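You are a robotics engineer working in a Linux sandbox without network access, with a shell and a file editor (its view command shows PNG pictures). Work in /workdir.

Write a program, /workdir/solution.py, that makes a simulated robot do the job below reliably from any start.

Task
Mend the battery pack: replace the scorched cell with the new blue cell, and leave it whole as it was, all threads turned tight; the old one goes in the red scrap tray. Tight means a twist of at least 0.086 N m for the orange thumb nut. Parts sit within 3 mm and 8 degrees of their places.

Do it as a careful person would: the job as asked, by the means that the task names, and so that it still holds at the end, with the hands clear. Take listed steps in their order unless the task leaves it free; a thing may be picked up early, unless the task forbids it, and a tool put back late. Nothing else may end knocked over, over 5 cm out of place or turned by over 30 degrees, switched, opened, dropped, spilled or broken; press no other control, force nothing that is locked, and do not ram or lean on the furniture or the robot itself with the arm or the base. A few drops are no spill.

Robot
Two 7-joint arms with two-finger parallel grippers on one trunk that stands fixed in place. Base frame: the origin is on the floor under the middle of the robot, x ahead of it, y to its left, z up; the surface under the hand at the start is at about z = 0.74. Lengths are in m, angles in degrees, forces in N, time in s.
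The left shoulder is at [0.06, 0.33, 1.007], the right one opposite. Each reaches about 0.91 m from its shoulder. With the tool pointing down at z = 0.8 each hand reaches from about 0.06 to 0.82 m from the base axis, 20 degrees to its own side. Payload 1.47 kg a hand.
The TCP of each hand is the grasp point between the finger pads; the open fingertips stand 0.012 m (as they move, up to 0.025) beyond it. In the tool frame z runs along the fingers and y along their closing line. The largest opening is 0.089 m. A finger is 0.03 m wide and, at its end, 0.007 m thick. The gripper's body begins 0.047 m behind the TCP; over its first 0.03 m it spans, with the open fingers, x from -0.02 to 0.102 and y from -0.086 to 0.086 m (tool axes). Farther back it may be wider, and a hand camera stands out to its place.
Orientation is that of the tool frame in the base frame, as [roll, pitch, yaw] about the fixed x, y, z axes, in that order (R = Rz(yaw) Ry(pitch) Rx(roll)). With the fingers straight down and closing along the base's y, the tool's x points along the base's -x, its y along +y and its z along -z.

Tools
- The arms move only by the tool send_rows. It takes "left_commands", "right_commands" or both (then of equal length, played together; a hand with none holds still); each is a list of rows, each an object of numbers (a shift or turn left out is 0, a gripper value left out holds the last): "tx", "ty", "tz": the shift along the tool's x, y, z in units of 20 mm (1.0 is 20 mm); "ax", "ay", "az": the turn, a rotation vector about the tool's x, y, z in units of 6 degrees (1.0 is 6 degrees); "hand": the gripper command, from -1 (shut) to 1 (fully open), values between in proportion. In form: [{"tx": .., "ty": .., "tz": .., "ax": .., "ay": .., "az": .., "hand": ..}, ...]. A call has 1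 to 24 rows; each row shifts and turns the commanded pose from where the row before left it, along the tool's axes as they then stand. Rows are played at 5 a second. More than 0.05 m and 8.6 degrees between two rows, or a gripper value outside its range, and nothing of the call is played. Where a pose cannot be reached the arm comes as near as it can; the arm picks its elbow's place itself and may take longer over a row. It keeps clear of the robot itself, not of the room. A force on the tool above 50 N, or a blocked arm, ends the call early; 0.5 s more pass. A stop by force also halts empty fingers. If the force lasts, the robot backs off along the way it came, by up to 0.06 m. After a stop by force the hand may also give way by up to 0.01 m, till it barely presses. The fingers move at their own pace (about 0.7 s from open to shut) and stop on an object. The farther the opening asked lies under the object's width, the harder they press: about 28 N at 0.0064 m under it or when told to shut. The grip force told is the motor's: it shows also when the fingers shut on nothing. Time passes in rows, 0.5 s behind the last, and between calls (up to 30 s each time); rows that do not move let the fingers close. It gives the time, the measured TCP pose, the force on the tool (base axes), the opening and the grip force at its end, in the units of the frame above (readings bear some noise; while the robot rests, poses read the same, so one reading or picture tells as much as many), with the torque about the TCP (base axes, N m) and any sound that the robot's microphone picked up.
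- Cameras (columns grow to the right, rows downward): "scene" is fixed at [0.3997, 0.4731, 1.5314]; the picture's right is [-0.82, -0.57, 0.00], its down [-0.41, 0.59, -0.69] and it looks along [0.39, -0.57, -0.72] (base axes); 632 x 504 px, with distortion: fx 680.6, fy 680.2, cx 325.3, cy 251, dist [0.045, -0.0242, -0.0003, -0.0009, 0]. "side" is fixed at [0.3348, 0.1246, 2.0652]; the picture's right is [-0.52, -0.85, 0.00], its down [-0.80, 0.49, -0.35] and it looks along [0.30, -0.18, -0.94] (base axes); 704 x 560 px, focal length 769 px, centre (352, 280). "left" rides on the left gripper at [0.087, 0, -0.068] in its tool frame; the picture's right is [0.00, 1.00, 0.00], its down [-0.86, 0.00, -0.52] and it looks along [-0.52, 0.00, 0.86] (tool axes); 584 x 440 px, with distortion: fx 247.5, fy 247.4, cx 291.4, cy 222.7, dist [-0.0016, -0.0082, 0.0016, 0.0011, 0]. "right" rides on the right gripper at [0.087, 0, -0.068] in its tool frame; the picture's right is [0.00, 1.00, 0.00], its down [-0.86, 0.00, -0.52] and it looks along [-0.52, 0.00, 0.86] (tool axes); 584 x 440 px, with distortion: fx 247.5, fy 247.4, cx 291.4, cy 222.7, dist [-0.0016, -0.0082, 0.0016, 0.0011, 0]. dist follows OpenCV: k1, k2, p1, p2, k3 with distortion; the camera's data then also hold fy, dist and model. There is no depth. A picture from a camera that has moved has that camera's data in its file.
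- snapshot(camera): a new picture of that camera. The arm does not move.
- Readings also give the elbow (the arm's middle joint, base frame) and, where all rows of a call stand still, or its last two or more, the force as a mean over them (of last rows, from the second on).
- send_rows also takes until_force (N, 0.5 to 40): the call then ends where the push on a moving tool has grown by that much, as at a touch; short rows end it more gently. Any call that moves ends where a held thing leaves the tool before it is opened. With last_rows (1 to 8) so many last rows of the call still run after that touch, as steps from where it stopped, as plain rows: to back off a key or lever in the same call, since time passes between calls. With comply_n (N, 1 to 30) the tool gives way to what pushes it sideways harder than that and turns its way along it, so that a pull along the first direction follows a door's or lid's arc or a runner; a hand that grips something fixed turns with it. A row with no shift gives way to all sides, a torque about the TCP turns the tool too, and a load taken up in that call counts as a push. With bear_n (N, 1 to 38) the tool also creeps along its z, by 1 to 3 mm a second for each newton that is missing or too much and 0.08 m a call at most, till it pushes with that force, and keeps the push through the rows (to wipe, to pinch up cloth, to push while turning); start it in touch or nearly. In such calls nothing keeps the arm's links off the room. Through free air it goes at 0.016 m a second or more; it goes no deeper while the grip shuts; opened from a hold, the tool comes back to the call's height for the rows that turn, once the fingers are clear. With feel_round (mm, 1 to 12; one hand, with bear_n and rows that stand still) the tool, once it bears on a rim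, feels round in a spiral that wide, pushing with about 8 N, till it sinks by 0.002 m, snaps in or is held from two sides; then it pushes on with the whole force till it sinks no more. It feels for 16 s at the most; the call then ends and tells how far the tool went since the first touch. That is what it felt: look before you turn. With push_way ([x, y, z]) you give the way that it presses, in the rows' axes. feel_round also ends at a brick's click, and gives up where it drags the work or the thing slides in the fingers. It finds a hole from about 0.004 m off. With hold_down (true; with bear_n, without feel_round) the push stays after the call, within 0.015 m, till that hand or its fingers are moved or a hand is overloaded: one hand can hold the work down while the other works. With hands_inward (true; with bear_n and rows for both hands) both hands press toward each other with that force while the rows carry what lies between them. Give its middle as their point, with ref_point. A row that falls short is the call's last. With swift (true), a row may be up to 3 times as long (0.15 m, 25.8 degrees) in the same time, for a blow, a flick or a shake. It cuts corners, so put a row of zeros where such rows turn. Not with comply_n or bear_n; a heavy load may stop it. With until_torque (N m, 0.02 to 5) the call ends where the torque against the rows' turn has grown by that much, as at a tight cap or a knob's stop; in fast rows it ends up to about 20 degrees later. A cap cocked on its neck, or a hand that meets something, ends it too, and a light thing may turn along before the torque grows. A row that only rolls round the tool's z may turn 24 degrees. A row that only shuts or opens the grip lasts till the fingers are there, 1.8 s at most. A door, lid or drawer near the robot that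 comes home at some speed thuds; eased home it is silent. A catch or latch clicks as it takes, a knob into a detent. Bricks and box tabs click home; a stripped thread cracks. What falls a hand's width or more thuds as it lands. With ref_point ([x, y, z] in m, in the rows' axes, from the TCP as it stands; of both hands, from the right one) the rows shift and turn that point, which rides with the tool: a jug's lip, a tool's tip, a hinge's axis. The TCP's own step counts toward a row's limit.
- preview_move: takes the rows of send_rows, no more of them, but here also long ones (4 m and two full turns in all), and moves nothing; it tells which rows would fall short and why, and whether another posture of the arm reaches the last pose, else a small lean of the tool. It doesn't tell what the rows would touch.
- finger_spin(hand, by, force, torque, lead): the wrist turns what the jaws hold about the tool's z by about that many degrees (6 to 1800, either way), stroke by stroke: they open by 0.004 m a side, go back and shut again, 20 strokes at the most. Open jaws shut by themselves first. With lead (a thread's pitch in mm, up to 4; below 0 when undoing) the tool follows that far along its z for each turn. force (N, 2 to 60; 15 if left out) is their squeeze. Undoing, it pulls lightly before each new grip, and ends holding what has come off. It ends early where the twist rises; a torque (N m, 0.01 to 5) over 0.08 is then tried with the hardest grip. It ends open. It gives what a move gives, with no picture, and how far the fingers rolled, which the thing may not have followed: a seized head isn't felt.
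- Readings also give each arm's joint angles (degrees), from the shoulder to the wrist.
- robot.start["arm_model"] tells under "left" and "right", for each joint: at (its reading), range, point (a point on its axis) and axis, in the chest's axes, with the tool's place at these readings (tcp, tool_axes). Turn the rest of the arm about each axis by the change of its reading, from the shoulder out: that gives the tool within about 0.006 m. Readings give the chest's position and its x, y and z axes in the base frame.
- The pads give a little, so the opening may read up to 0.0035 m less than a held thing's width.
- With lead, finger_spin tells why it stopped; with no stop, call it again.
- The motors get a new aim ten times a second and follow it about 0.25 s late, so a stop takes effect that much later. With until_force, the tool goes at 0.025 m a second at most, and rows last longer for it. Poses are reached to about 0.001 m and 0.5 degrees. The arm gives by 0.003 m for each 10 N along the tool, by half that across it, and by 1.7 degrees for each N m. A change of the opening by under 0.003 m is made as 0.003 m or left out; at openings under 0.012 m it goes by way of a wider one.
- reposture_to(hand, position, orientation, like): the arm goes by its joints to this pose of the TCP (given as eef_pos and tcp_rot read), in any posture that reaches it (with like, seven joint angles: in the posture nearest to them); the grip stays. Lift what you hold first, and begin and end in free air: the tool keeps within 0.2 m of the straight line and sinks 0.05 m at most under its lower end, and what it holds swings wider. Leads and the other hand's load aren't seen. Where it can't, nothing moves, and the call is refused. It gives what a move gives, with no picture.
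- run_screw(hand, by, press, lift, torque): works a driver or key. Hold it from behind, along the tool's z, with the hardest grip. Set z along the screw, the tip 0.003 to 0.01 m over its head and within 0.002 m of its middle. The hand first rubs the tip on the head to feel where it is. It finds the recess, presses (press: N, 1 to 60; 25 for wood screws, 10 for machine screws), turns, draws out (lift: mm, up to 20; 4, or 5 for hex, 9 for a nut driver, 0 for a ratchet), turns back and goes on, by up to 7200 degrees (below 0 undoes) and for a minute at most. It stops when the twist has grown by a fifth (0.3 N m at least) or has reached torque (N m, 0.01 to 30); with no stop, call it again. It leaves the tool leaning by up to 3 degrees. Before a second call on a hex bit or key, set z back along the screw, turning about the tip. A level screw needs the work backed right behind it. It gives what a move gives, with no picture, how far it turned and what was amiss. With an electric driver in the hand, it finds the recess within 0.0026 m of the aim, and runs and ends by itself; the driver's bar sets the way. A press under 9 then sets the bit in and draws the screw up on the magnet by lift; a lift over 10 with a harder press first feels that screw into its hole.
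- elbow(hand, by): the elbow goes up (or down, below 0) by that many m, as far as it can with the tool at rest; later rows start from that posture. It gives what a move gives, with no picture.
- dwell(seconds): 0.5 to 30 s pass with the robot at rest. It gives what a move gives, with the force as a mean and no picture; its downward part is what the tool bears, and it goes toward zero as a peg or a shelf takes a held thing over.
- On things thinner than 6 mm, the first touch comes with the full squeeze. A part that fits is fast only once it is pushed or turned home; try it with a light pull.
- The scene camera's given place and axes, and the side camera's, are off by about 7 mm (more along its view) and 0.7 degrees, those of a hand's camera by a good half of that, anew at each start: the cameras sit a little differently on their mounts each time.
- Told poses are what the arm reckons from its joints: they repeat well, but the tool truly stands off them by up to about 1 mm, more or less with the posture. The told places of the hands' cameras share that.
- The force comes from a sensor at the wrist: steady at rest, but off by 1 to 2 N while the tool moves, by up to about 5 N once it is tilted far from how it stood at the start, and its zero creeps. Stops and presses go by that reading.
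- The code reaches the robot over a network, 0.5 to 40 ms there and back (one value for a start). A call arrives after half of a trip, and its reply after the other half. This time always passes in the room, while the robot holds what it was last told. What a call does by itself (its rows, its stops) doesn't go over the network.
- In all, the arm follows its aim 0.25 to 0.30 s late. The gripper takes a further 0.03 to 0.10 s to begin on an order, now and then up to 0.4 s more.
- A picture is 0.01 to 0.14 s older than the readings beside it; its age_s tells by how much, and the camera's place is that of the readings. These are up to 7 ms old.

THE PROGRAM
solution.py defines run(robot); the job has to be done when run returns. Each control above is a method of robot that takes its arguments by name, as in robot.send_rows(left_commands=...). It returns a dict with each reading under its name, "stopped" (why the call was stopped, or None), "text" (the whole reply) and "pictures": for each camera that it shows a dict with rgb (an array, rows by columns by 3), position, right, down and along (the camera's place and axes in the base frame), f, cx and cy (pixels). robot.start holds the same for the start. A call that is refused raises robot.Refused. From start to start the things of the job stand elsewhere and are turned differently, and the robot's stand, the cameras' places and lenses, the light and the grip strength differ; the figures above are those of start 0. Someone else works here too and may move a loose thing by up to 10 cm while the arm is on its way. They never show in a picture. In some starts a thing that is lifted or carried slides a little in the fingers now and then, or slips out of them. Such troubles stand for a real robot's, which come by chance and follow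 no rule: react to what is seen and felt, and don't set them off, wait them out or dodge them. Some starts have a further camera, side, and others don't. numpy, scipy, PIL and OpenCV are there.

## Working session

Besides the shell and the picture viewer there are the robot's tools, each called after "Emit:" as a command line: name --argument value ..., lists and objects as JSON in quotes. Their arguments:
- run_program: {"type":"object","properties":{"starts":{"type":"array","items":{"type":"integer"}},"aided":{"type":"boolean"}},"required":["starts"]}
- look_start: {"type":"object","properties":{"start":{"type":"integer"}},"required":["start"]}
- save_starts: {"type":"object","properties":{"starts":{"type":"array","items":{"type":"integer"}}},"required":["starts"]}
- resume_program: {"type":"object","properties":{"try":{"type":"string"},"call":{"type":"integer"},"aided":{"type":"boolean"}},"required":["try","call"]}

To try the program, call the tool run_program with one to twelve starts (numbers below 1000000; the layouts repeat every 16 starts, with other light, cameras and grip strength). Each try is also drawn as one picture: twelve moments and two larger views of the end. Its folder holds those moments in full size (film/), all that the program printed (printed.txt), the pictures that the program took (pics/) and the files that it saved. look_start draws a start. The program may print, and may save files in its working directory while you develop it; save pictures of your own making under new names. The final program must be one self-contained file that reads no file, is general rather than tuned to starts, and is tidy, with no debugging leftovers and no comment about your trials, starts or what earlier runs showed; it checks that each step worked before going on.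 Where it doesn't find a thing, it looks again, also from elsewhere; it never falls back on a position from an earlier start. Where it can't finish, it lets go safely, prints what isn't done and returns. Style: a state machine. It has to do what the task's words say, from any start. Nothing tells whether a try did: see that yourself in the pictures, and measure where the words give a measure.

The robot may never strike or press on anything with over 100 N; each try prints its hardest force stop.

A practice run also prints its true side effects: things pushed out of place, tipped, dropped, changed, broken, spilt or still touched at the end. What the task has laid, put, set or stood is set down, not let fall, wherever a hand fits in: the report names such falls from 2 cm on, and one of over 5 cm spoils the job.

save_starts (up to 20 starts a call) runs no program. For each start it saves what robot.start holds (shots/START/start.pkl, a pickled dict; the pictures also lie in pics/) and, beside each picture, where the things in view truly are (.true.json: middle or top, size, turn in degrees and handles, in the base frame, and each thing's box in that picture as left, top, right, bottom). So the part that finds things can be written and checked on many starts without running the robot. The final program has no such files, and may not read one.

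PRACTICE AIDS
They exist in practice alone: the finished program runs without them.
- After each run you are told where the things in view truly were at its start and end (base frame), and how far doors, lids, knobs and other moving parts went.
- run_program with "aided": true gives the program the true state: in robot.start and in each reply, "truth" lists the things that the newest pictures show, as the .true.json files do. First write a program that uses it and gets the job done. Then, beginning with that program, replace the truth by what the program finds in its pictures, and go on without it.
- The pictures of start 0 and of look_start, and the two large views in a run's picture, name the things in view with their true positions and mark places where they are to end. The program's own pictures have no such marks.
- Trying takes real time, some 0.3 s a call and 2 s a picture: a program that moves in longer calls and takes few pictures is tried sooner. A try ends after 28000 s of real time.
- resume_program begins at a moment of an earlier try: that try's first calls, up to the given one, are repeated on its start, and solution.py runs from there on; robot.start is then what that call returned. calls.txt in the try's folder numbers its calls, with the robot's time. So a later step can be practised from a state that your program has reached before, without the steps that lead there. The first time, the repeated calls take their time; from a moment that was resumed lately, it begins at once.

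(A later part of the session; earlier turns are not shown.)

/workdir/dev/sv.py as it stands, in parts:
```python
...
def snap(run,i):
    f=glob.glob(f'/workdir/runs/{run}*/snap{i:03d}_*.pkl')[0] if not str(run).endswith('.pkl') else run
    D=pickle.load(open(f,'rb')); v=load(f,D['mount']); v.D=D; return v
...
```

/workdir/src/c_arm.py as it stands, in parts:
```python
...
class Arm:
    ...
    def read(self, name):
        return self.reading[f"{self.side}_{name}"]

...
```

```bash
cd /workdir && cat src/e_fsm.py; cat dev/hook.py; cat dev/sum.sh
```

```text
# --------------------------------------------------------------------------- state machine

class State(Enum):
    SURVEY = "finding the pack"
    CALIBRATE = "calibrating the hand cameras"
    UNDO_NUT = "taking the thumb nuts off"
    LIFT_COVER = "lifting the cover off"
    LIFT_BOARD = "lifting the contact board off"
    INSPECT_CELLS = "finding the scorched cell"
    SCRAP_CELL = "putting the scorched cell in the scrap tray"
    FIT_CELL = "fitting the new cell"
    FIT_BOARD = "refitting the contact board"
    FIT_COVER = "refitting the cover"
    FIT_NUT = "putting the thumb nuts back on"
    TIGHTEN_NUT = "tightening the thumb nuts"
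    CHECK = "checking the mended pack"
    DONE = "done"
    # These come between the steps above whenever a part is astray.
    EMPTY_HAND = "setting a part down"
    FIND_PART = "looking for a part"
    RIGHT_PART = "standing a part up again"


class Job:
    """Each state has a method of its name; those of the job's steps return the next step."""

    VISITS_PER_STATE = 16
    STROKE = 240.0
    STROKES_PER_THREAD = THREAD_LENGTH / THREAD_PITCH * 360.0 / STROKE
    SNUG, TIGHT, AMPLY_TIGHT = 0.04, 0.092, 0.11    # N m; 0.086 is asked for

    def __init__(self, robot):
        self.robot = robot
        self.bench = Bench(robot)
        self.handler, self.finder = Handler(self.bench), Finder(self.bench)
        self.views = {}
        self.tight = []

    def run(self):
        step, visits = State.SURVEY, Counter()
        while step is not State.DONE:
            state = self.interruption() or step
            visits[state, step] += 1
            if visits[state, step] > self.VISITS_PER_STATE:
                self.give_up(step)
                return
            try:
                step = getattr(self, state.name.lower())() or step
            except (Setback, self.robot.Refused) as setback:
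                print(f"Setback while {state.value}: {setback}.")
        print("The pack is mended and the scorched cell is in the scrap tray.")

    def parts_in(self, place):
        return [part for part in self.bench.parts if part.place is place]

    def interruption(self):
        for place, state in ((Place.HAND, State.EMPTY_HAND), (Place.LOST, State.FIND_PART),
                             (Place.ASKEW, State.RIGHT_PART)):
            if self.parts_in(place):
                return state
        return None

    def give_up(self, step):
        for arm in self.bench.arms:
            try:
                if arm.held is not None:
                    self.handler.park(arm)
                arm.stand_by()
            except (Setback, self.robot.Refused) as setback:
                print(f"While letting go: {setback}.")
        states = list(State)
        left = states[states.index(step):states.index(State.DONE)]
        print("Not done: " + "; ".join(state.value for state in left) + ".")

    def empty_hand(self):
        self.handler.park(next(arm for arm in self.bench.arms if arm.held is not None))

    def find_part(self):
        self.finder.find(self.parts_in(Place.LOST)[0])

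    def right_part(self):
        self.handler.park(self.handler.take_askew(self.parts_in(Place.ASKEW)[0]))

    def survey(self):
        bench = self.bench
        for arm in bench.arms:
            self.views[arm] = [bench.look_from(arm, pose) for pose in bench.stations(arm)[:2]]
        if not bench.spot_in([view for arm in bench.arms[::-1] for view in self.views[arm]], bench.holder):
            bench.search(bench.holder)
        return State.CALIBRATE

    def calibrate(self):
        bench, views = self.bench, []
        for arm in bench.arms[::-1]:
            if not arm.calibrated:
                self.views[arm] += bench.calibrate(arm)
        for arm in bench.arms:
            for view in self.views[arm]:
                view.mount = arm.mount
                views.append(view)
        bare = np.any([bench.mat_evidence(view) > 0.5 for view in views], axis=0)
        bench.chart_room(morphed(bare, cv2.MORPH_CLOSE, 3))
        for thing in (bench.new_cell, bench.scrap):
            if not bench.spot_in(views, thing):
                bench.search(thing)
        return State.UNDO_NUT

    def regrip(self, arm, nut, way):
        """Turn the open hand back to the start of a stroke and grip a nut on its axis; `way` is 1
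        to do it up and -1 to undo it. Returns the twist that the sensor reads with no load."""
        ends = np.array([-150.0, -150.0 + self.STROKE]) * arm.sign
        position = self.bench.pose_of(nut)[:3, 3] + (nut.grip_height + 0.7 * THREAD_LENGTH) * UP
        tool = hand_pose(position, way * max(way * ends))
        arm.fingers(nut.opening)
        back = arm.heading(arm.pose) - arm.heading(tool)
        if abs(back) > 8.0:
            arm.roll(back)
        arm.move(tool)
        idle = arm.twist_after(0.0)
        self.handler.grip(arm, nut)
        return idle

    def stroke(self, arm, nut, way):
        self.regrip(arm, nut, way)
        arm.roll(way * self.STROKE, feed=way * self.STROKE / 360.0 * THREAD_PITCH)

    def careful_stroke(self, arm, nut):
        """Do a nut up in small steps, and stop before the twist turns the whole pack or the pads
        slip far. Returns the twist that the nut has taken three times."""
        idle, twists, turned = self.regrip(arm, nut, 1), [0.0] * 3, 0.0
        while turned < self.STROKE - 10.0:
            step = 3.0 if max(twists[-4:]) > self.SNUG else 10.0
            twists.append(arm.twist_after(step) - idle)
            turned += step
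            firm = sorted(twists)[-3]
            if firm >= self.AMPLY_TIGHT or np.sum(np.array(twists) > 0.07) >= 14:
                break
        return firm

    def leave_nut(self, arm, nut):
        """Lift the hand off a nut; returns how far over its seat the nut is seen to stand."""
        arm.fingers(nut.opening)
        arm.move(arm.drawn_in(raised(arm.pose, 0.03)), step=0.012)
        return self.handler.rise_over_seat(self.handler.view_pack(arm), nut)

    def undo_nut(self):
        bench, handler = self.bench, self.handler
        mounted = [nut for nut in bench.nuts if nut.place is Place.PACK]
        if not mounted:
            return State.LIFT_COVER
        nut = mounted[0]
        arm = handler.reach_for(nut)
        for strokes in range(1, 20):
            self.stroke(arm, nut, -1)
            if strokes > self.STROKES_PER_THREAD + 0.5:
                handler.hold(arm, nut)
                arm.grasp = inverse(hand_pose((nut.grip_height - 0.001) * UP, 0.0))
                if not arm.feel(raised(arm.pose, 0.016), force=3.5, step=0.002):
                    handler.park(arm)
                    return State.UNDO_NUT
                arm.held, nut.place = None, Place.PACK
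        self.leave_nut(arm, nut)
        raise Setback("the thumb nut doesn't come off")

    def lift_cover(self):
        if self.bench.cover.place is not Place.PACK:
            return State.LIFT_BOARD
        self.handler.park(self.handler.take(self.bench.cover))
        return State.LIFT_COVER

    def lift_board(self):
        if self.bench.board.place is not Place.PACK:
            return State.INSPECT_CELLS
        self.handler.park(self.handler.take(self.bench.board))
        return State.LIFT_BOARD

    def cell_tops(self):
        """The whiteness of each socket's cell top, seen from over the open pack."""
        bench = self.bench
        arm = bench.nearest_arm(bench.holder.pose)
        view = bench.look_from(arm, hand_pose((*bench.holder.pose[:2, 3], 0.92), -155.0 * arm.sign))
        if not bench.spot(view, bench.holder):
            bench.search(bench.holder)
            raise Setback("the pack has moved")
        caps = [transform(bench.holder.pose @ frame((x, 0.0, PLATE_TOP)), CELL_CAP) for x in SOCKETS_X]
        if not view.sees(np.vstack(caps)).all():
            raise Setback("the cells aren't all in view")
        return np.array([np.median(view.values(view.image.min(axis=2), cap)) for cap in caps])

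    def inspect_cells(self):
        bench, tops = self.bench, self.cell_tops()
        darkest, next_darkest = np.sort(tops)[:2]
        if darkest > 0.65 * next_darkest:
            raise Setback("no cell stands out as scorched")
        bench.old_cell.seat = bench.new_cell.seat = frame((SOCKETS_X[tops.argmin()], 0.0, PLATE_TOP))
        bench.old_cell.place = Place.PACK
        del bench.holder.boxes[1 + tops.argmin()]
        return State.SCRAP_CELL

    def scrap_pose(self, arm, grasp):
        """The tool pose that stands the held cell in the scrap tray, as near its middle as it reaches."""
        choices, tool = [], stance(self.bench.old_cell, grasp) @ inverse(grasp)
        for x, y, heading in product((0.0, -0.03, 0.03), (0.0, -0.018, 0.018), range(-150, 135, 30)):
            spot = frame(transform(self.bench.scrap.pose, (x, y, TRAY_FLOOR))) @ turn("z", heading * arm.sign)
            cost = max(arm.stretch(spot @ tool), 0.60) + 0.5 * np.hypot(x, y) + 1e-5 * heading
            choices.append((cost, spot @ tool))
        return min(choices, key=lambda choice: choice[0])[1]

    def scrap_cell(self):
        bench, handler, cell = self.bench, self.handler, self.bench.old_cell
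        if cell.place is Place.SCRAP:
            return State.FIT_CELL
        arm = handler.take_to(cell, lambda arm, grasp: arm.stretch(self.scrap_pose(arm, grasp)))
        for _ in range(4):
            if handler.close_in(arm, bench.scrap, lambda: raised(self.scrap_pose(arm, arm.grasp), 0.06)):
                handler.set_down(arm, self.scrap_pose(arm, arm.grasp) @ arm.grasp, Place.SCRAP)
                return State.SCRAP_CELL
        raise Setback("the scrap tray can't be made out")

    def fit_cell(self):
        bench, handler, cell = self.bench, self.handler, self.bench.new_cell
        if not cell.fitted:
            handler.let_go(handler.install(cell, mouth=SOCKET_TOP - PLATE_TOP), Place.PACK)
        tops = self.cell_tops()
        if tops.min() < 0.65 * np.median(tops):
            raise bench.lose(cell, "doesn't show in its socket")
        return State.FIT_BOARD

    def refit(self, part, mouth):
        handler = self.handler
        if not part.fitted:
            arm = handler.install(part, mouth)
            handler.let_go(arm, Place.PACK)
            if handler.rise_over_seat(handler.view_pack(arm), part) > 0.002:
                handler.take(part)
                raise Setback(f"the {part.name} isn't down on its seat")

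    def fit_board(self):
        self.refit(self.bench.board, mouth=0.030)
        return State.FIT_COVER

    def fit_cover(self):
        self.refit(self.bench.cover, mouth=0.019)
        return State.FIT_NUT

    def fit_nut(self):
        loose = [nut for nut in self.bench.nuts[::-1] if not nut.fitted]
        if not loose:
            return State.TIGHTEN_NUT
        nut = loose[0]
        arm = self.handler.install(nut, mouth=0.010, lift=THREAD_LENGTH)
        arm.held, nut.place = None, Place.PACK
        for _ in range(int(self.STROKES_PER_THREAD) - 1):
            self.stroke(arm, nut, 1)
        if self.leave_nut(arm, nut) > 0.7 * THREAD_LENGTH:
            raise Setback("the thumb nut hasn't run down its thread")
        return State.FIT_NUT

    def tighten_nut(self):
        if not all(nut.fitted for nut in self.bench.nuts):
            return State.FIT_NUT
        loose = [nut for nut in self.bench.nuts if nut not in self.tight]
        if not loose:
            return State.CHECK
        nut = loose[0]
        arm = self.handler.reach_for(nut)
        for _ in range(12):
            twist = self.careful_stroke(arm, nut)
            if twist >= self.TIGHT:
                break
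        if self.leave_nut(arm, nut) > 0.003 or twist < self.TIGHT:
            raise Setback("the thumb nut doesn't come tight")
        self.tight.append(nut)
        return State.TIGHTEN_NUT

    def check(self):
        """Look the finished work over; whatever is amiss goes back to its step."""
        bench, handler = self.bench, self.handler
        if bench.old_cell.place is not Place.SCRAP:
            self.scrap_cell()
            return State.CHECK
        bench.search(bench.scrap)
        view = bench.active.look()
        if Silhouettes([view], bench.old_cell, []).agreement(bench.old_cell.pose) < 0.0:
            raise bench.lose(bench.old_cell, "doesn't show in the scrap tray")
        bench.search(bench.holder)
        if handler.rise_over_seat(handler.view_pack(bench.active), bench.cover) > 0.003:
            self.tight.clear()
            return State.TIGHTEN_NUT
        for arm in bench.arms:
            arm.stand_by()
        return State.DONE


def run(robot):
    Job(robot).run()


# ===== development hook (not part of the final program) =====
import pickle as _pickle, sys as _sys, time as _time, traceback as _tb
np.set_printoptions(precision=2, suppress=True, linewidth=200)
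_TL = []; _LOG = None; _TRUTH = []; _N = [0, 0]; _CTX = []
def _log(*a):
    print(*a, file=_LOG); _LOG.flush()
def _stack():
    f = _sys._getframe(2); out = []
    while f:
        n = f.f_code.co_name
        if not n.startswith(('_', '<')) and n not in ('run', 'play', 'call'): out.append(n)
        if n == 'run': break
        f = f.f_back
    return '/'.join(out[::-1])
class _Proxy:
    def __init__(s, robot): s._r = robot; s.start = robot.start; s.Refused = robot.Refused; s._last = robot.start
    def __getattr__(s, name):
        def call(**k):
            r = getattr(s._r, name)(**k); _N[0] += 1
            if 'truth' in r and r['truth']: _TRUTH[:] = r['truth']
            if name == 'snapshot':
                if SAVE:
                    side = k['camera']; arm = [a for a in _JOB.bench.arms if a.side == side][0]
                    d = dict(r); d['tag'] = _stack(); d['state'] = {a: b for a, b in s._last.items() if a not in ('pictures', 'truth')}
                    d['mount'] = arm.mount; d['grasp'] = arm.grasp if arm.held else None; d['held'] = arm.held.name if arm.held else None
                    d['things'] = [(t.name, t.place.name, t.pose, t.seat) for t in [_JOB.bench.holder, _JOB.bench.scrap] + _JOB.bench.parts]
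                    _pickle.dump(d, open('snap%03d_%s.pkl' % (_N[1], d['tag'].split('/')[0]), 'wb'))
                _TL.append((_N[0], s._last['time'], [(t['name'], t['centre'], t['yaw'], t['tilt']) for t in r.get('truth', []) if 'foot_top_z' in t and 'shirt' not in t['name'] and 'leaflet' not in t['name']])); _pickle.dump(_TL, open('truth.pkl', 'wb'))
                _log('#%d SNAP %d %s' % (_N[0], _N[1], _stack())); _N[1] += 1
                for arm in _JOB.bench.arms:
                    if arm.held is not None and _TRUTH: _log('   HELD', arm.held.name, _true(arm.held, arm.pose @ arm.grasp, arm.pose))
            elif 'left_eef_pos' in r:
                s._last = r; h = 'left' if 'left_commands' in k or k.get('hand') == 'left' else 'right'
                o = {a: b for a, b in k.items() if 'commands' not in a}
                err = ''
                if _CTX: err = 'err %s' % ((np.array(r[h + '_eef_pos']) - _CTX.pop()[:3, 3]) * 1e3); _CTX.clear()
                ex = ' '.join(l[:70] for l in r['text'].split('\n') if not l.startswith(('left', 'right', 'chest', 'time')) or 'sound' in l)
                _log('#%d t%.0f %s %s n%d %s %s %s F%s Mz%s w%s g%s %s %s %s' % (_N[0], r['time'], h[0], _stack(), len(k.get(h + '_commands', [])), r[h + '_eef_pos'], r[h + '_tcp_rot'], err, r[h + '_contact_force'], r[h + '_moment'][2], r[h + '_gripper_width'], r[h + '_grip_force'], o or '', ex, 'q=' + ','.join('%d' % q for q in r[h + '_joint angles'])) + ' ey=%.2f' % r[h + '_elbow'][1])
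            return r
        return call
def _true(thing, pose, tool=None):
    key = {'new cell': 'blue cell'}.get(thing.name, thing.name)
    c = [t for t in _TRUTH if key in t['name'] and 'foot_top_z' in t]
    if not c: return ''
    mid = transform(pose, (0, 0, thing.height / 2 if thing.name != 'cell holder' else 0.0555))
    t = min(c, key=lambda t: np.linalg.norm(np.array(t['centre']) - mid))
    if tool is not None: return 'true-believed (tool axes) %s tilt %s yaw %.1f' % ((t['centre'] - mid) @ tool[:3, :3] * 1e3, t['tilt'], 0 if thing.round else (yaw_of(pose) - t['yaw'] + 90) % 180 - 90)
    return 'TRUE-ERR %s yaw %.1f tilt %s' % ((mid - t['centre']) * 1e3, 0 if thing.round else (yaw_of(pose) - t['yaw'] + 90) % 180 - 90, t['tilt'])
def _wrap(cls, name, after=None, before=None):
    f = getattr(cls, name)
    def _w(*a, **k):
        b = before(*a, **k) if before else None
        r = f(*a, **k)
        if after: after(r, b, *a, **k)
        return r
    setattr(cls, name, _w)
_wrap(Arm, 'rows_to', before=lambda s, goal, step: _CTX.append(goal))
_wrap(Bench, 'fit_standing', after=lambda r, b, s, views, thing, *a, **k: _log('   fit', thing.name, len(views), 'sup %.2f vis %.2f' % (r.support, r.visible), np.round(r.pose[:3, 3] * 1e3, 1), 'yaw %.1f' % yaw_of(r.pose), _true(thing, r.pose)))
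_wrap(Bench, 'check_grasp', before=lambda s, arm, view: arm.grasp.copy(), after=lambda r, b, s, arm, view: _log('   grasp', arm.held.name, 'change', (arm.grasp - b)[:3, 3] * 1e3, Rotation.from_matrix(arm.grasp[:3, :3] @ b[:3, :3].T).as_rotvec(degrees=True), 'now', arm.grasp[:3, 3] * 1e3, _true(arm.held, view.tool @ arm.grasp)))
_wrap(Bench, 'seated_at', after=lambda r, b, s, views, part: _log('   seated', part.name, None if r is None else ((r - s.holder.pose @ part.seat)[:3, 3] * 1e3, _true(part, r))))
def _ax(pose): return 'x%s z%s' % (pose[:3, 0], pose[:3, 2])
def _tr(part, pose):
    key = {'new cell': 'blue cell'}.get(part.name, part.name)
    c = [t for t in _TRUTH if key in t['name'] and 'foot_top_z' in t]
    if not c: return 'no truth'
    mid = transform(pose, (0, 0, part.height / 2)); t = min(c, key=lambda t: np.linalg.norm(np.array(t['centre']) - mid))
    return 'mid %s err %s tilt %.0f true tilt %s' % (np.round(mid * 1e3), (mid - t['centre']) * 1e3, tilt_of(pose), t['tilt'])
_wrap(Finder, 'candidates', after=lambda r, b, s, views, part, radius: [_log('   cand', part.name, _tr(part, p)) for p in r])
_wrap(Finder, 'measure', after=lambda r, b, s, views, part, rough: _log('   FOUND', part.name, None if r is None else (s.place_of(part, r).name, _tr(part, r), _ax(r))))
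_wrap(Handler, 'choose_righting_grip', after=lambda r, b, s, thing: _log('   RGRIP', thing.name, r[0].side, 'cost %.2f span %.3f top %s pitch %.0f heading %.0f' % (r[1].cost, r[1].span, r[1].top, np.degrees(np.arctan2(r[1].tool[2, 0], -r[1].tool[2, 2])), r[0].heading(r[1].tool)), 'in thing', transform(inverse(thing.pose), r[1].tool[:3, 3]) * 1e3))
_fit0 = fit
def fit(*a, **k):
    r = _fit0(*a, **k)
    if 'pivot' in k or k.get('calibrate') or 'seated_at' in _stack():
        d = inverse(a[0][0].tool) @ r.pose; d0 = inverse(a[0][0].tool) @ a[2]
        _log('      f sup %.2f vis %.2f' % (r.support, r.visible), (d - d0)[:3, 3] * 1e3, Rotation.from_matrix(d[:3, :3] @ d0[:3, :3].T).as_rotvec(degrees=True), 'mount %s' % (r.mount[:3, 3] * 1e3) if k.get('calibrate') else '')
    return r
_si = Setback.__init__
def _init(s, *a): _si(s, *a); _log('!!!! SETBACK', *a)
Setback.__init__ = _init
SAVE = True
_print0 = print
def print(*a, **k):
    if 'file' in k or not str(a[0]).startswith('Setback'): _print0(*a, **k)
def run(robot):
    global _LOG, _JOB
    _LOG = open('log.txt', 'w')
    _JOB = Job(_Proxy(robot))
    try: _JOB.run()
    except Exception:
        _log(_tb.format_exc()); print(_tb.format_exc()[-900:])
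    print('calls', _N)
#!/bin/bash
# one line per run, then its setbacks
for r in /workdir/runs/$1*; do echo "$(basename $r): $(grep -c '^#' $r/log.txt) calls; leant $(grep -c leant $r/log.txt); $(grep -E 'SETBACK|FOUND|RGRIP' $r/log.txt | head -${2:-12} | sed -E "s/ +/ /g; s/['()]//g; s/ x\[.*//; s/ cost.* pitch/ p/; s/ in thing.*//; s/!!!! SETBACK/!!/; s/ mid \[[^]]*\]//" | tr '\n' ';')"; done
```

```bash
cd /workdir && dev/sum.sh 035 40 | cut -c1-1500; cat dev/sub.py; ls runs | tail -20
```

```text
035_start44: 1459 calls; leant 0; !! the scorched cell slipped out of the fingers; FOUND scorched cell ASKEW, err [-0.09 -0.87 0.2 ] tilt 90 true tilt 90,; RGRIP scorched cell left p 0 heading -19;!! the scorched cell cant be got between the fingers; FOUND scorched cell ASKEW, err [-0.31 -0.14 0.2 ] tilt 90 true tilt 90,; RGRIP scorched cell right p 15 heading 71;!! the right hand didnt get where it was sent; RGRIP scorched cell left p 15 heading -109; FOUND scorched cell ASKEW, err [ 0.14 -1.71 0.2 ] tilt 90 true tilt 90,; RGRIP scorched cell left p 60 heading 60;!! the contact board slipped out of the fingers; FOUND contact board TABLE, err [-0.05 0.25 0.05] tilt 0 true tilt 0,;!! the contact board cant be gripped in the usual way where it stands; RGRIP contact board left p 0 heading -159;!! the cover slipped out of the fingers; FOUND cover TABLE, err [-0.42 0.52 -0.03] tilt 0 true tilt 0,;!! the cover slipped out of the fingers; FOUND cover None; FOUND cover None; FOUND cover None; FOUND cover None;!! the cover cant be found; FOUND cover None; FOUND cover None; FOUND cover None;!! the cover cant be found; FOUND cover None; FOUND cover None; FOUND cover None;!! the cover cant be found; FOUND cover None; FOUND cover None;!! the cover cant be found; FOUND cover ASKEW, err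 [0.12 0.7 0.47] tilt 90 true tilt 90,; RGRIP cover right p -30 heading 121; FOUND cover ASKEW, err [ 0.04 -0.4 -0.06] tilt 90 true tilt 90,; RGRIP cover left p 60 heading -1;!! the thumb nut isnt standing wh
035_start45: 1010 calls; leant 0; !! the scorched cell slipped out of the fingers; FOUND scorched cell ASKEW, err [ 0.71 -0.61 0.21] tilt 90 true tilt 90,; RGRIP scorched cell left p 0 heading -159;!! the scorched cell cant be got between the fingers; FOUND scorched cell ASKEW, err [ 1.2 -1.36 0.18] tilt 90 true tilt 90,; RGRIP scorched cell left p 0 heading 111;!! the scorched cell cant be got between the fingers; FOUND scorched cell ASKEW, err [ 1.35 -1.25 0.2 ] tilt 90 true tilt 90,; RGRIP scorched cell left p 0 heading 21;!! the scorched cell cant be got between the fingers; FOUND scorched cell ASKEW, err [ 1.44 -1.1 0.19] tilt 90 true tilt 90,; RGRIP scorched cell left p 0 heading -69; FOUND scorched cell ASKEW, err [-1.51 -0.38 0.22] tilt 90 true tilt 90,; RGRIP scorched cell left p -30 heading -150;!! the contact board slipped out of the fingers; FOUND contact board TABLE, err [0.55 0.05 0.01] tilt 0 true tilt 0,;!! the cover slipped out of the fingers; FOUND cover ASKEW, err [ 0.03 -0.29 0.44] tilt 90 true tilt 90,; RGRIP cover left p -15 heading 7; FOUND cover ASKEW, err [ 0.39 -0.11 0.45] tilt 90 true tilt 90,; RGRIP cover left p -30 heading -90; FOUND cover ASKEW, err [ 0.67 -0.17 -0.1 ] tilt 90 true tilt 90,; RGRIP cover right p 60 heading 150;
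035_start46: 866 calls; leant 0; !! the scorched cell slipped out of the fingers; FOUND scorched cell ASKEW, err [0.66 0.28 0.19] tilt 90 true tilt 90,;!! the scorched cell lies where no hand can get at it; FOUND scorched cell ASKEW, err [0.74 0.35 0.2 ] tilt 90 true tilt 90,;!! the scorched cell lies where no hand can get at it; FOUND scorched cell ASKEW, err [0.64 0.21 0.19] tilt 90 true tilt 90,;!! the scorched cell lies where no hand can get at it; FOUND scorched cell ASKEW, err [0.81 0.15 0.2 ] tilt 90 true tilt 90,; RGRIP scorched cell right p 30 heading -7; FOUND scorched cell ASKEW, err [-0.94 0.19 0.18] tilt 90 true tilt 90,; RGRIP scorched cell right p -30 heading 150;!! the contact board slipped out of the fingers; FOUND contact board TABLE, err [-0.86 -0.09 0.04] tilt 0 true tilt 0,;!! the cover slipped out of the fingers; FOUND cover TABLE, err [-0.61 0.4 -0.02] tilt 0 true tilt 0,;
035_start47: 823 calls; leant 0; !! the scorched cell slipped out of the fingers; FOUND scorched cell ASKEW, err [ 0.19 -0.65 0.17] tilt 90 true tilt 90,; RGRIP scorched cell left p 45 heading -55; FOUND scorched cell ASKEW, err [-0.62 -0.23 0.19] tilt 90 true tilt 90,; RGRIP scorched cell left p 60 heading 29;!! the contact board slipped out of the fingers; FOUND contact board TABLE, err [-0.19 0.44 0.04] tilt 0 true tilt 0,;!! the cover slipped out of the fingers; FOUND cover None;!! the cover cant be found; FOUND cover None;!! the cover cant be found; FOUND cover None;!! the cover cant be found; FOUND cover None;!! the cover cant be found; FOUND cover None; FOUND cover None; FOUND cover None;!! the cover cant be found; FOUND cover None; FOUND cover None;!! the cover cant be found; FOUND cover None;!! the cover cant be found; FOUND cover None;!! the cover cant be found;
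035_start48: 526 calls; leant 0; !! the scorched cell slipped out of the fingers; FOUND scorched cell ASKEW, err [ 1.37 -0.33 0.3 ] tilt 0 true tilt 0,; RGRIP scorched cell right p 0 heading 145;!! the contact board slipped out of the fingers; FOUND contact board TABLE, err [0.98 0.1 0.02] tilt 0 true tilt 0,;!! the contact board cant be gripped in the usual way where it stands;!! the contact board lies where no hand can get at it; FOUND contact board TABLE, err [ 1.05 -0.14 0.04] tilt 0 true tilt 0,;!! the contact board cant be gripped in the usual way where it stands;!! the contact board lies where no hand can get at it; FOUND contact board TABLE, err [ 1.34 -0.15 0.02] tilt 0 true tilt 0,;!! the contact board cant be gripped in the usual way where it stands;!! the contact board lies where no hand can get at it; FOUND contact board TABLE, err [ 0.91 -0.34 0.05] tilt 0 true tilt 0,;!! the contact board cant be gripped in the usual way where it stands;!! the contact board lies where no hand can get at it; FOUND contact board TABLE, err [ 1.25 -0.39 0.03] tilt 0 true tilt 0,;!! the contact board cant be gripped in the usual way where it stands;!! the contact board lies where no hand can get at it; FOUND contact board TABLE, err [ 1.11 -0.42 0. ] tilt 0 true tilt 0,;!! the contact board cant be gripped in the usual way where it stands;!! the contact board lies where no hand can get at it; FOUND contact board TABLE, err [ 0.87 -0.7 -0.01] tilt 0 true tilt 0,;!! the contact board
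035_start51: 1012 calls; leant 0; !! the scorched cell slipped out of the fingers; FOUND scorched cell ASKEW, err [ 1.51 -2.13 0.26] tilt 81 true tilt 97,; RGRIP scorched cell right p 60 heading 116;!! the contact board slipped out of the fingers; FOUND contact board TABLE, err [ 0.13 -0.87 0.03] tilt 0 true tilt 0,;!! the cover slipped out of the fingers; FOUND cover ASKEW, err [ 0.85 -1.06 0.52] tilt 90 true tilt 90,; RGRIP cover right p 0 heading -18; FOUND cover ASKEW, err [ 0.25 -1.45 0.48] tilt 90 true tilt 90,; RGRIP cover right p -30 heading 90; FOUND cover ASKEW, err [ 0.17 -0.89 -0.07] tilt 90 true tilt 90,; RGRIP cover left p 60 heading -115;!! the thumb nut cant be gripped in the usual way where it stands; RGRIP thumb nut right p 0 heading 159; FOUND thumb nut ASKEW, err [ 0.91 -1.38 1.82] tilt 173 true tilt 180,; RGRIP thumb nut right p 60 heading -65; FOUND thumb nut ASKEW, err [ 0.95 -0.07 0. ] tilt 90 true tilt 90,; RGRIP thumb nut right p 60 heading 87;
def sub(f,a,b):
    f='/workdir/src/'+{'a':'a_geometry','b':'b_vision','c':'c_arm','d':'d_job','e':'e_fsm'}.get(f,f)+'.py'
    s=open(f).read(); assert s.count(a)==1,(f,a,s.count(a)); open(f,'w').write(s.replace(a,b))
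def between(f,a,z,b):
    f='/workdir/src/'+{'a':'a_geometry','b':'b_vision','c':'c_arm','d':'d_job','e':'e_fsm'}.get(f,f)+'.py'
    s=open(f).read(); assert s.count(a)==1,(f,a,s.count(a)); i=s.index(a); j=s.index(z,i+len(a)); open(f,'w').write(s[:i]+b+s[j:])
033_start29
033_start31
034_start32
034_start33
034_start34
034_start35
034_start36
034_start37
034_start38
034_start39
034_start40
034_start41
034_start42
034_start43
035_start44
035_start45
035_start46
035_start47
035_start48
035_start51
```

```bash
cd /workdir && grep -n -B12 "can't be got between" runs/035_start45/log.txt | grep -v "SNAP\|   f sup\|cand" | cut -c1-230 | head -40; echo; grep -n "FOUND scorched" runs/035_start4[456]/log.txt | cut -c1-200; cat dev/ps.py
```

```text
382-   FOUND scorched cell ('ASKEW', 'mid [715.  77. 749.] err [ 0.71 -0.61  0.21] tilt 90 true tilt 90', 'x[0.72 0.28 0.63] z[ 0.36 -0.93 -0.  ]')
383-   RGRIP scorched cell left cost 1.01 span 0.064 top [0.63 0.78 0.  ] pitch 0 heading -159 in thing [ 7.5  10.01 32.  ]
384-#296 t474 l right_part/take_askew/rise_to/move n5 [0.6859, 0.1192, 0.9996] [179.9, -0.2, 122.7] err [ 0.7  0.3 -0.4] F[-0.1, 0.1, 0.1] Mz0.01 w0.0888 g0.0   q=34,46,-34,48,24,90,132 ey=0.22
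385-#297 t480 l right_part/take_askew/travel/move n24 [0.6849, 0.0997, 1.0] [179.7, 0.0, -64.6] err [ 0.7  10.52  0.  ] F[-0.5, 0.1, 0.3] Mz0.01 w0.0888 g0.0   q=22,46,-6,44,4,89,-46 ey=0.24
386-#298 t483 l right_part/take_askew/travel/move n13 [0.6846, 0.0898, 0.9996] [180.0, -0.3, -158.4]  F[-0.3, -0.1, -0.1] Mz0.02 w0.0888 g0.0   q=17,48,8,41,-6,91,-135 ey=0.25
387-#299 t484 l right_part/take_askew/fingers n1 [0.6846, 0.0898, 1.0001] [180.0, -0.3, -158.4]  F[-0.1, 0.0, 0.2] Mz0.01 w0.0756 g0.1   q=17,48,8,41,-6,91,-135 ey=0.25
388-#300 t486 l right_part/take_askew/move n10 [0.7144, 0.0782, 0.7975] [-179.9, -0.1, -158.4] err [ 0.34  0.53 -0.91] F[0.0, 0.4, 0.1] Mz0.02 w0.0756 g0.0   q=18,60,6,53,-5,66,-135 ey=0.24
390-#302 t487 l right_part/take_askew/descend/move n2 [0.7151, 0.0781, 0.7912] [179.7, 0.3, -158.9] err [1.04 0.43 0.79] F[-0.3, 0.4, 0.1] Mz0.01 w0.0756 g0.1   q=18,60,6,53,-6,66,-135 ey=0.24
391-#303 t489 l right_part/take_askew/descend/feel n9 [0.7135, 0.0777, 0.7783] [-179.6, 0.1, -159.1] err [-0.56  0.03 16.59] F[-1.6, 0.9, 0.7] Mz-0.02 w0.0756 g0.1 {'until_force': 4.0} stopped in row 6 (left hand): the force on th
392-#304 t490 l right_part/take_askew/descend/move n4 [0.7143, 0.0781, 0.7991] [179.8, 0.1, -158.0] err [0.24 0.43 0.69] F[-0.2, 0.0, 0.0] Mz0.0 w0.0756 g0.0   q=18,60,6,53,-6,67,-134 ey=0.24
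393:!!!! SETBACK the scorched cell can't be got between the fingers
--
419-   FOUND scorched cell ('ASKEW', 'mid [715.  78. 749.] err [ 1.2  -1.36  0.18] tilt 90 true tilt 90', 'x[ 0.92  0.35 -0.18] z[ 0.36 -0.93 -0.  ]')
420-   RGRIP scorched cell left cost 1.02 span 0.018 top [-0.18  0.98  0.  ] pitch 0 heading 111 in thing [-3.67 20.17 31.5 ]
421-#323 t526 l right_part/take_askew/rise_to/move n5 [0.6678, 0.0498, 1.0002] [-179.9, 0.2, -141.6] err [0.39 0.37 0.2 ] F[-0.2, 0.3, 0.2] Mz0.01 w0.0888 g0.1   q=20,47,9,42,-7,90,-114 ey=0.23
422-#324 t531 l right_part/take_askew/travel/move n24 [0.6793, 0.0802, 0.9995] [-179.8, 0.2, 48.0] err [ -3.79 -10.55  -0.5 ] F[-0.2, 0.1, 0.2] Mz0.0 w0.0888 g0.0   q=28,47,-16,42,11,91,65 ey=0.22
423-#325 t534 l right_part/take_askew/travel/move n9 [0.6831, 0.0913, 0.9997] [-179.9, 0.0, 111.3]  F[-0.2, -0.1, 0.1] Mz0.0 w0.0888 g0.0   q=31,48,-24,43,18,91,125 ey=0.22
424-#326 t535 l right_part/take_askew/fingers n1 [0.6832, 0.0914, 0.9998] [-179.9, 0.0, 111.3]  F[-0.3, 0.1, 0.1] Mz0.0 w0.03 g0.1   q=30,48,-24,43,18,91,125 ey=0.22
425-#327 t538 l right_part/take_askew/move n10 [0.7148, 0.0785, 0.798] [-179.8, -0.1, 110.8] err [-0.04 -0.07 -0.38] F[-0.3, 0.1, 0.2] Mz0.01 w0.03 g0.0   q=32,62,-24,51,23,69,122 ey=0.20
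427-#329 t539 l right_part/take_askew/descend/move n2 [0.7155, 0.0783, 0.7906] [179.9, 0.1, 111.3] err [ 0.66 -0.27  0.22] F[-0.3, 0.2, 0.0] Mz0.01 w0.03 g0.0   q=32,63,-24,52,23,68,123 ey=0.20
428-#330 t540 l right_part/take_askew/descend/feel n7 [0.7152, 0.0776, 0.7798] [179.9, 0.2, 111.3] err [ 0.36 -0.97 10.12] F[-0.9, -0.3, 0.2] Mz-0.01 w0.03 g0.1 {'until_force': 4.0} stopped in row 6 (left hand): the force on the t
429-#331 t542 l right_part/take_askew/descend/move n3 [0.7145, 0.0793, 0.7978] [-179.7, -0.1, 110.8] err [-0.34  0.73 -0.58] F[-0.1, 0.1, -0.2] Mz0.01 w0.03 g0.0   q=32,62,-24,51,23,69,122 ey=0.20
430:!!!! SETBACK the scorched cell can't be got between the fingers
--
456-   FOUND scorched cell ('ASKEW', 'mid [715.  78. 749.] err [ 1.35 -1.25  0.2 ] tilt 90 true tilt 90', 'x[0.92 0.35 0.18] z[ 0.36 -0.93 -0.  ]')
457-   RGRIP scorched cell left cost 1.01 span 0.064 top [0.18 0.98 0.  ] pitch 0 heading 21 in thing [ 1.12 14.53 32.  ]
458-#350 t577 l right_part/take_askew/rise_to/move n5 [0.6894, 0.1175, 1.0006] [179.9, 0.0, 121.6] err [-1.1  0.4  0.6] F[-0.4, 0.2, 0.1] Mz0.01 w0.0888 g0.0   q=32,48,-32,45,23,90,131 ey=0.22
459-#351 t580 l right_part/take_askew/travel/move n14 [0.6848, 0.0892, 1.0002] [-179.9, -0.2, 20.9] err [0.88 0.   0.2 ] F[-0.1, 0.2, 0.1] Mz0.0 w0.0888 g0.0   q=27,48,-15,41,11,91,38 ey=0.23
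460-#352 t581 l right_part/take_askew/fingers n1 [0.6848, 0.0892, 1.0002] [-179.9, -0.2, 20.9]  F[-0.2, 0.2, 0.0] Mz0.0 w0.0756 g0.0   q=27,48,-15,41,11,91,38 ey=0.23
461-#353 t584 l right_part/take_askew/move n10 [0.714, 0.0771, 0.8005] [180.0, -0.6, 21.5] err [ 0.22 -0.58  2.1 ] F[-1.8, 0.6, 2.6] Mz0.08 w0.0756 g0.0   q=29,60,-16,54,14,66,36 ey=0.21
463-#355 t585 l right_part/take_askew/descend/move n2 [0.7153, 0.0768, 0.7923] [179.7, -0.7, 21.0] err [ 1.52 -0.88  1.9 ] F[-3.4, 0.2, 5.5] Mz0.1 w0.0756 g0.2   q=29,60,-15,54,14,65,36 ey=0.21
464-#356 t586 l right_part/take_askew/descend/feel n9 [0.7164, 0.077, 0.7898] [179.4, -1.7, 21.3] err [ 2.62 -0.68 26.1 ] F[-0.6, 0.3, 0.3] Mz-0.01 w0.0756 g0.1 {'until_force': 4.0} stopped in row 3 (left hand): the force on the t
465-#357 t587 l right_part/take_askew/descend/move n2 [0.7132, 0.0774, 0.7991] [180.0, 0.4, 21.2] err [-0.58 -0.28  0.7 ] F[-0.3, 0.1, 0.1] Mz0.01 w0.0756 g0.0   q=28,61,-15,52,14,68,36 ey=0.21
466:!!!! SETBACK the scorched cell can't be got between the fingers

runs/035_start44/log.txt:390:   FOUND scorched cell ('ASKEW', 'mid [698.   1. 749.] err [-0.09 -0.87  0.2 ] tilt 90 true tilt 90', 'x[-0.31 -0.91 -0.27] z[-0.95  0.33 -0.  ]')
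runs/035_start44/log.txt:427:   FOUND scorched cell ('ASKEW', 'mid [698.   2. 749.] err [-0.31 -0.14  0.2 ] tilt 90 true tilt 90', 'x[-0.33 -0.94 -0.02] z[-0.94  0.33  0.  ]')
runs/035_start44/log.txt:483:   FOUND scorched cell ('ASKEW', 'mid [400.  63. 749.] err [ 0.14 -1.71  0.2 ] tilt 90 true tilt 90', 'x[ 0.17 -0.1   0.98] z[-0.5  -0.87 -0.  ]')
runs/035_start45/log.txt:382:   FOUND scorched cell ('ASKEW', 'mid [715.  77. 749.] err [ 0.71 -0.61  0.21] tilt 90 true tilt 90', 'x[0.72 0.28 0.63] z[ 0.36 -0.93 -0.  ]')
runs/035_start45/log.txt:419:   FOUND scorched cell ('ASKEW', 'mid [715.  78. 749.] err [ 1.2  -1.36  0.18] tilt 90 true tilt 90', 'x[ 0.92  0.35 -0.18] z[ 0.36 -0.93 -0.  ]')
runs/035_start45/log.txt:456:   FOUND scorched cell ('ASKEW', 'mid [715.  78. 749.] err [ 1.35 -1.25  0.2 ] tilt 90 true tilt 90', 'x[0.92 0.35 0.18] z[ 0.36 -0.93 -0.  ]')
runs/035_start45/log.txt:492:   FOUND scorched cell ('ASKEW', 'mid [715.  78. 749.] err [ 1.44 -1.1   0.19] tilt 90 true tilt 90', 'x[-0.23 -0.09 -0.97] z[ 0.36 -0.93 -0.  ]')
runs/035_start45/log.txt:546:   FOUND scorched cell ('ASKEW', 'mid [431. -96. 749.] err [-1.51 -0.38  0.22] tilt 90 true tilt 90', 'x[-0.15  0.26 -0.95] z[-0.87 -0.5  -0.  ]')
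runs/035_start46/log.txt:370:   FOUND scorched cell ('ASKEW', 'mid [ 590. -108.  749.] err [0.66 0.28 0.19] tilt 90 true tilt 90', 'x[-0.05 -0.37 -0.93] z[ 0.99 -0.13 -0.  ]')
runs/035_start46/log.txt:396:   FOUND scorched cell ('ASKEW', 'mid [ 590. -108.  749.] err [0.74 0.35 0.2 ] tilt 90 true tilt 90', 'x[-0.13 -0.96  0.26] z[ 0.99 -0.13 -0.  ]')
runs/035_start46/log.txt:422:   FOUND scorched cell ('ASKEW', 'mid [ 590. -108.  749.] err [0.64 0.21 0.19] tilt 90 true tilt 90', 'x[ 0.13  0.98 -0.15] z[ 0.99 -0.13 -0.  ]')
runs/035_start46/log.txt:449:   FOUND scorched cell ('ASKEW', 'mid [ 590. -108.  749.] err [0.81 0.15 0.2 ] tilt 90 true tilt 90', 'x[0.12 0.9  0.41] z[ 0.99 -0.13  0.  ]')
runs/035_start46/log.txt:508:   FOUND scorched cell ('ASKEW', 'mid [402.  66. 749.] err [-0.94  0.19  0.18] tilt 90 true tilt 90', 'x[0.48 0.84 0.27] z[-0.87  0.5   0.  ]')
# plan-level simulation of righting: python dev/ps.py <run> <snap> <thing> <n>
import sys; args=sys.argv[1:]; sys.argv=['x']
exec(open('/workdir/dev/ft.py').read().split("if __name__=='__main__':\n    n=")[0])
def full_bench(run,i):
    S=pickle.load(open('/workdir/shots/%s/start.pkl'%run.split('start')[-1],'rb'))
    v=snap(run,i); b=bench_of(v); robot=types.SimpleNamespace(start=S)
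    b.arms=[Arm(robot,'left'),Arm(robot,'right')]
    W=[snap(run,k) for k in range(19)]; b0=bench_of(W[18]); b0.new_cell.pose=b0.scrap.pose=None
    b.bare=np.zeros_like(b.bare)
    for w in W[:18]: b.bare|=b0.mat_evidence(w)>0.5
    b.bare=cv2.morphologyEx(b.bare.astype(np.uint8),cv2.MORPH_CLOSE,np.ones((3,3)))>0; b.chart_room(b.bare)
    return b
def pitch_of(t): return np.degrees(np.arctan2(t[2,0],-t[2,2]))
def simulate(b,thing,pose):
    H=Handler(b); out=[]
    for k in range(6):
        thing.pose,thing.place=pose,Place.ASKEW
        try:
            arm,g,_=H.choose_righting_grip(thing)
            arm.held,arm.grasp,arm.top,arm.span=thing,inverse(g.tool)@pose,g.top,g.span; thing.place=Place.HAND
            out.append('%s[s%.0f p%.0f c%.2f'%(arm.side[0],g.span*1e3,pitch_of(g.tool),g.cost))
            try: pose=H.parking_spot(arm,[arm])
            finally: arm.held=None
            out[-1]+='>p%.0f (%.2f %.2f)]'%(pitch_of(pose@inverse(arm.grasp)),*pose[:2,3])
        except Setback as e: return False,out+[str(e)[-32:]]
        if g.top[2]>0.5: return True,out
    return False,out
import os
LO,HI=eval(os.environ.get('GAP','0.003,1'))
if __name__=='__main__':
    run,i,name,n=args[0],int(args[1]),args[2],int(args[3]); b=full_bench(run,i)
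    thing={'nut':b.nuts[0],'cover':b.cover,'board':b.board,'cell':b.new_cell}[name]; rng=np.random.default_rng(int(args[4]) if len(args)>4 else 0); good=0
    lies={'nut':[turn('x',90),turn('x',90),turn('x',180)],'cell':[turn('x',90)]*5+[turn('x',180)],'cover':[turn('x',90),turn('x',90),turn('y',90),turn('x',180)],'board':[turn('x',180),turn('x',180),turn('x',90)]}[name]
    for k in range(n):
        thing.place=Place.LOST; obs=b.obstacles(thing)
        while True:
            pose=frame((*(b.holder.pose[:2,3]+rng.normal(0,1,2)*(0.1,0.15)+(-0.06,0)),0))@turn('z',rng.uniform(-180,180))@lies[rng.integers(len(lies))]@frame(-thing.middle)
            pose=raised(pose,TABLE-transform(pose,thing.points)[:,2].min()); box=placed(pose,thing.boxes)[0]
            if LO<box_distance(box,obs).min()<HI and (b.room_at(box_points(box))>0 or HI<1) and pose[0,3]<0.75: break
        t0=time.time(); ok,out=simulate(b,thing,pose); good+=ok
        print('ok ' if ok else 'BAD',pose[:2,3].round(2),'gap %.0f tilt %.0f'%(box_distance(box,obs).min()*1e3,tilt_of(pose)),' '.join(out),'%.0fs'%(time.time()-t0),flush=True)
    print(good,'of',n)
```

```bash
cd /workdir && sed -n 370,382p runs/035_start45/log.txt | cut -c1-160; cat dev/sv.py | head -60
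```

```text
#287 t457 r find_part/find/look_round/use/stand_by n0 [0.3298, -0.3297, 1.0601] [179.8, 0.1, 150.3]  F[0.0, 0.2, -0.1] Mz0.0 w0.0888 g0.0 {'hand': 'right', 'pos
#288 t462 l find_part/find/look_round/look_from/travel/move n20 [0.6707, 0.0488, 0.9098] [179.9, -0.3, -147.1] err [-0.41 -0.95 -0.2 ] F[-0.1, 0.0, 0.4] Mz0.01 
#289 SNAP 48 find_part/find/look_round/look_from/look
#290 t465 l find_part/find/look_round/look_from/travel/move n13 [0.6996, 0.0517, 0.9088] [179.9, -0.1, -57.2] err [-0.29 -0.76 -1.2 ] F[-0.5, 0.3, 0.0] Mz0.01 w
#291 SNAP 49 find_part/find/look_round/look_from/look
#292 t468 l find_part/find/look_round/look_from/travel/move n13 [0.7226, 0.115, 0.9107] [179.7, -0.1, 33.0] err [-0.11  0.39  0.7 ] F[-0.4, -0.1, 0.2] Mz0.01 w0
#293 SNAP 50 find_part/find/look_round/look_from/look
#294 t471 l find_part/find/look_round/look_from/travel/move n13 [0.6852, 0.1189, 0.9108] [179.9, -0.2, 122.7] err [-0.7   0.01  0.8 ] F[-0.4, 0.1, 0.1] Mz0.01 w
#295 SNAP 51 find_part/find/look_round/look_from/look
   seated scorched cell None
      f sup 0.69 vis 1.00 [-0.9   0.62 -4.28] [-9.3  -0.4  -1.53] 
      f sup 0.72 vis 1.00 [-0.07 -0.05 -0.02] [-0.   -0.    0.12] 
   FOUND scorched cell ('ASKEW', 'mid [715.  77. 749.] err [ 0.71 -0.61  0.21] tilt 90 true tilt 90', 'x[0.72 0.28 0.63] z[ 0.36 -0.93 -0.  ]')
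# helpers for snaps saved by the hook
exec(open('/workdir/dev/tv.py').read().split("if __name__")[0]); exec(open('/workdir/dev/ov.py').read())
MAKE={'thumb nut':lambda:make_nut(0),'cover':make_cover,'contact board':make_board,'new cell':make_new_cell,'scorched cell':make_old_cell,'scrap tray':make_scrap_tray,'cell holder':make_holder}
def snap(run,i):
    f=glob.glob(f'/workdir/runs/{run}*/snap{i:03d}_*.pkl')[0] if not str(run).endswith('.pkl') else run
    D=pickle.load(open(f,'rb')); v=load(f,D['mount']); v.D=D; return v
def tp(v,name,near=None):
    key={'new cell':'blue cell'}.get(name,name)
    c=[t for t in v.truth if key in t['name'] and 'foot_top_z' in t]
    if not c: return None
    near=v.tool[:3,3] if near is None else near
    t=min(c,key=lambda t:np.linalg.norm(np.array(t['centre'])-near))
    return frame((*t['centre'][:2],t['foot_top_z'][0]))@turn('z',t['yaw'])
def crop(v,c,S=8,half=25,mask=None):
    c0=v.project(np.array([c]))[0]; n=int(2*half*S)
    M=np.array([[S,0,n/2-S*c0[0]],[0,S,n/2-S*c0[1]]])
    im=cv2.warpAffine(v.image[:,:,::-1].clip(0,255).astype(np.uint8),M,(n,n),flags=cv2.INTER_CUBIC)
    if mask:
        m=cv2.warpAffine(v.masks[mask].astype(np.uint8)*255,M,(n,n),flags=cv2.INTER_LINEAR)>127
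        cv2.drawContours(im,cv2.findContours(m.astype(np.uint8),cv2.RETR_LIST,cv2.CHAIN_APPROX_NONE)[0],-1,(255,0,255),1)
    return im
```

```bash
cd /workdir && cat > tmp/v1.py <<'E'
exec(open('/workdir/dev/sv.py').read())
ims=[]
for run,ids,c in (('035_start45',(48,49,50,51),(0.715,0.077,0.749)),):
    for i in ids:
        v=snap(run,i); ims.append(cv2.resize(v.image[:,:,::-1].clip(0,255).astype(np.uint8),None,fx=1,fy=1))
cv2.imwrite('tmp/m.png',np.vstack([np.hstack(ims[:2]),np.hstack(ims[2:])]))
E
python tmp/v1.py
```

```text
(no output)
```

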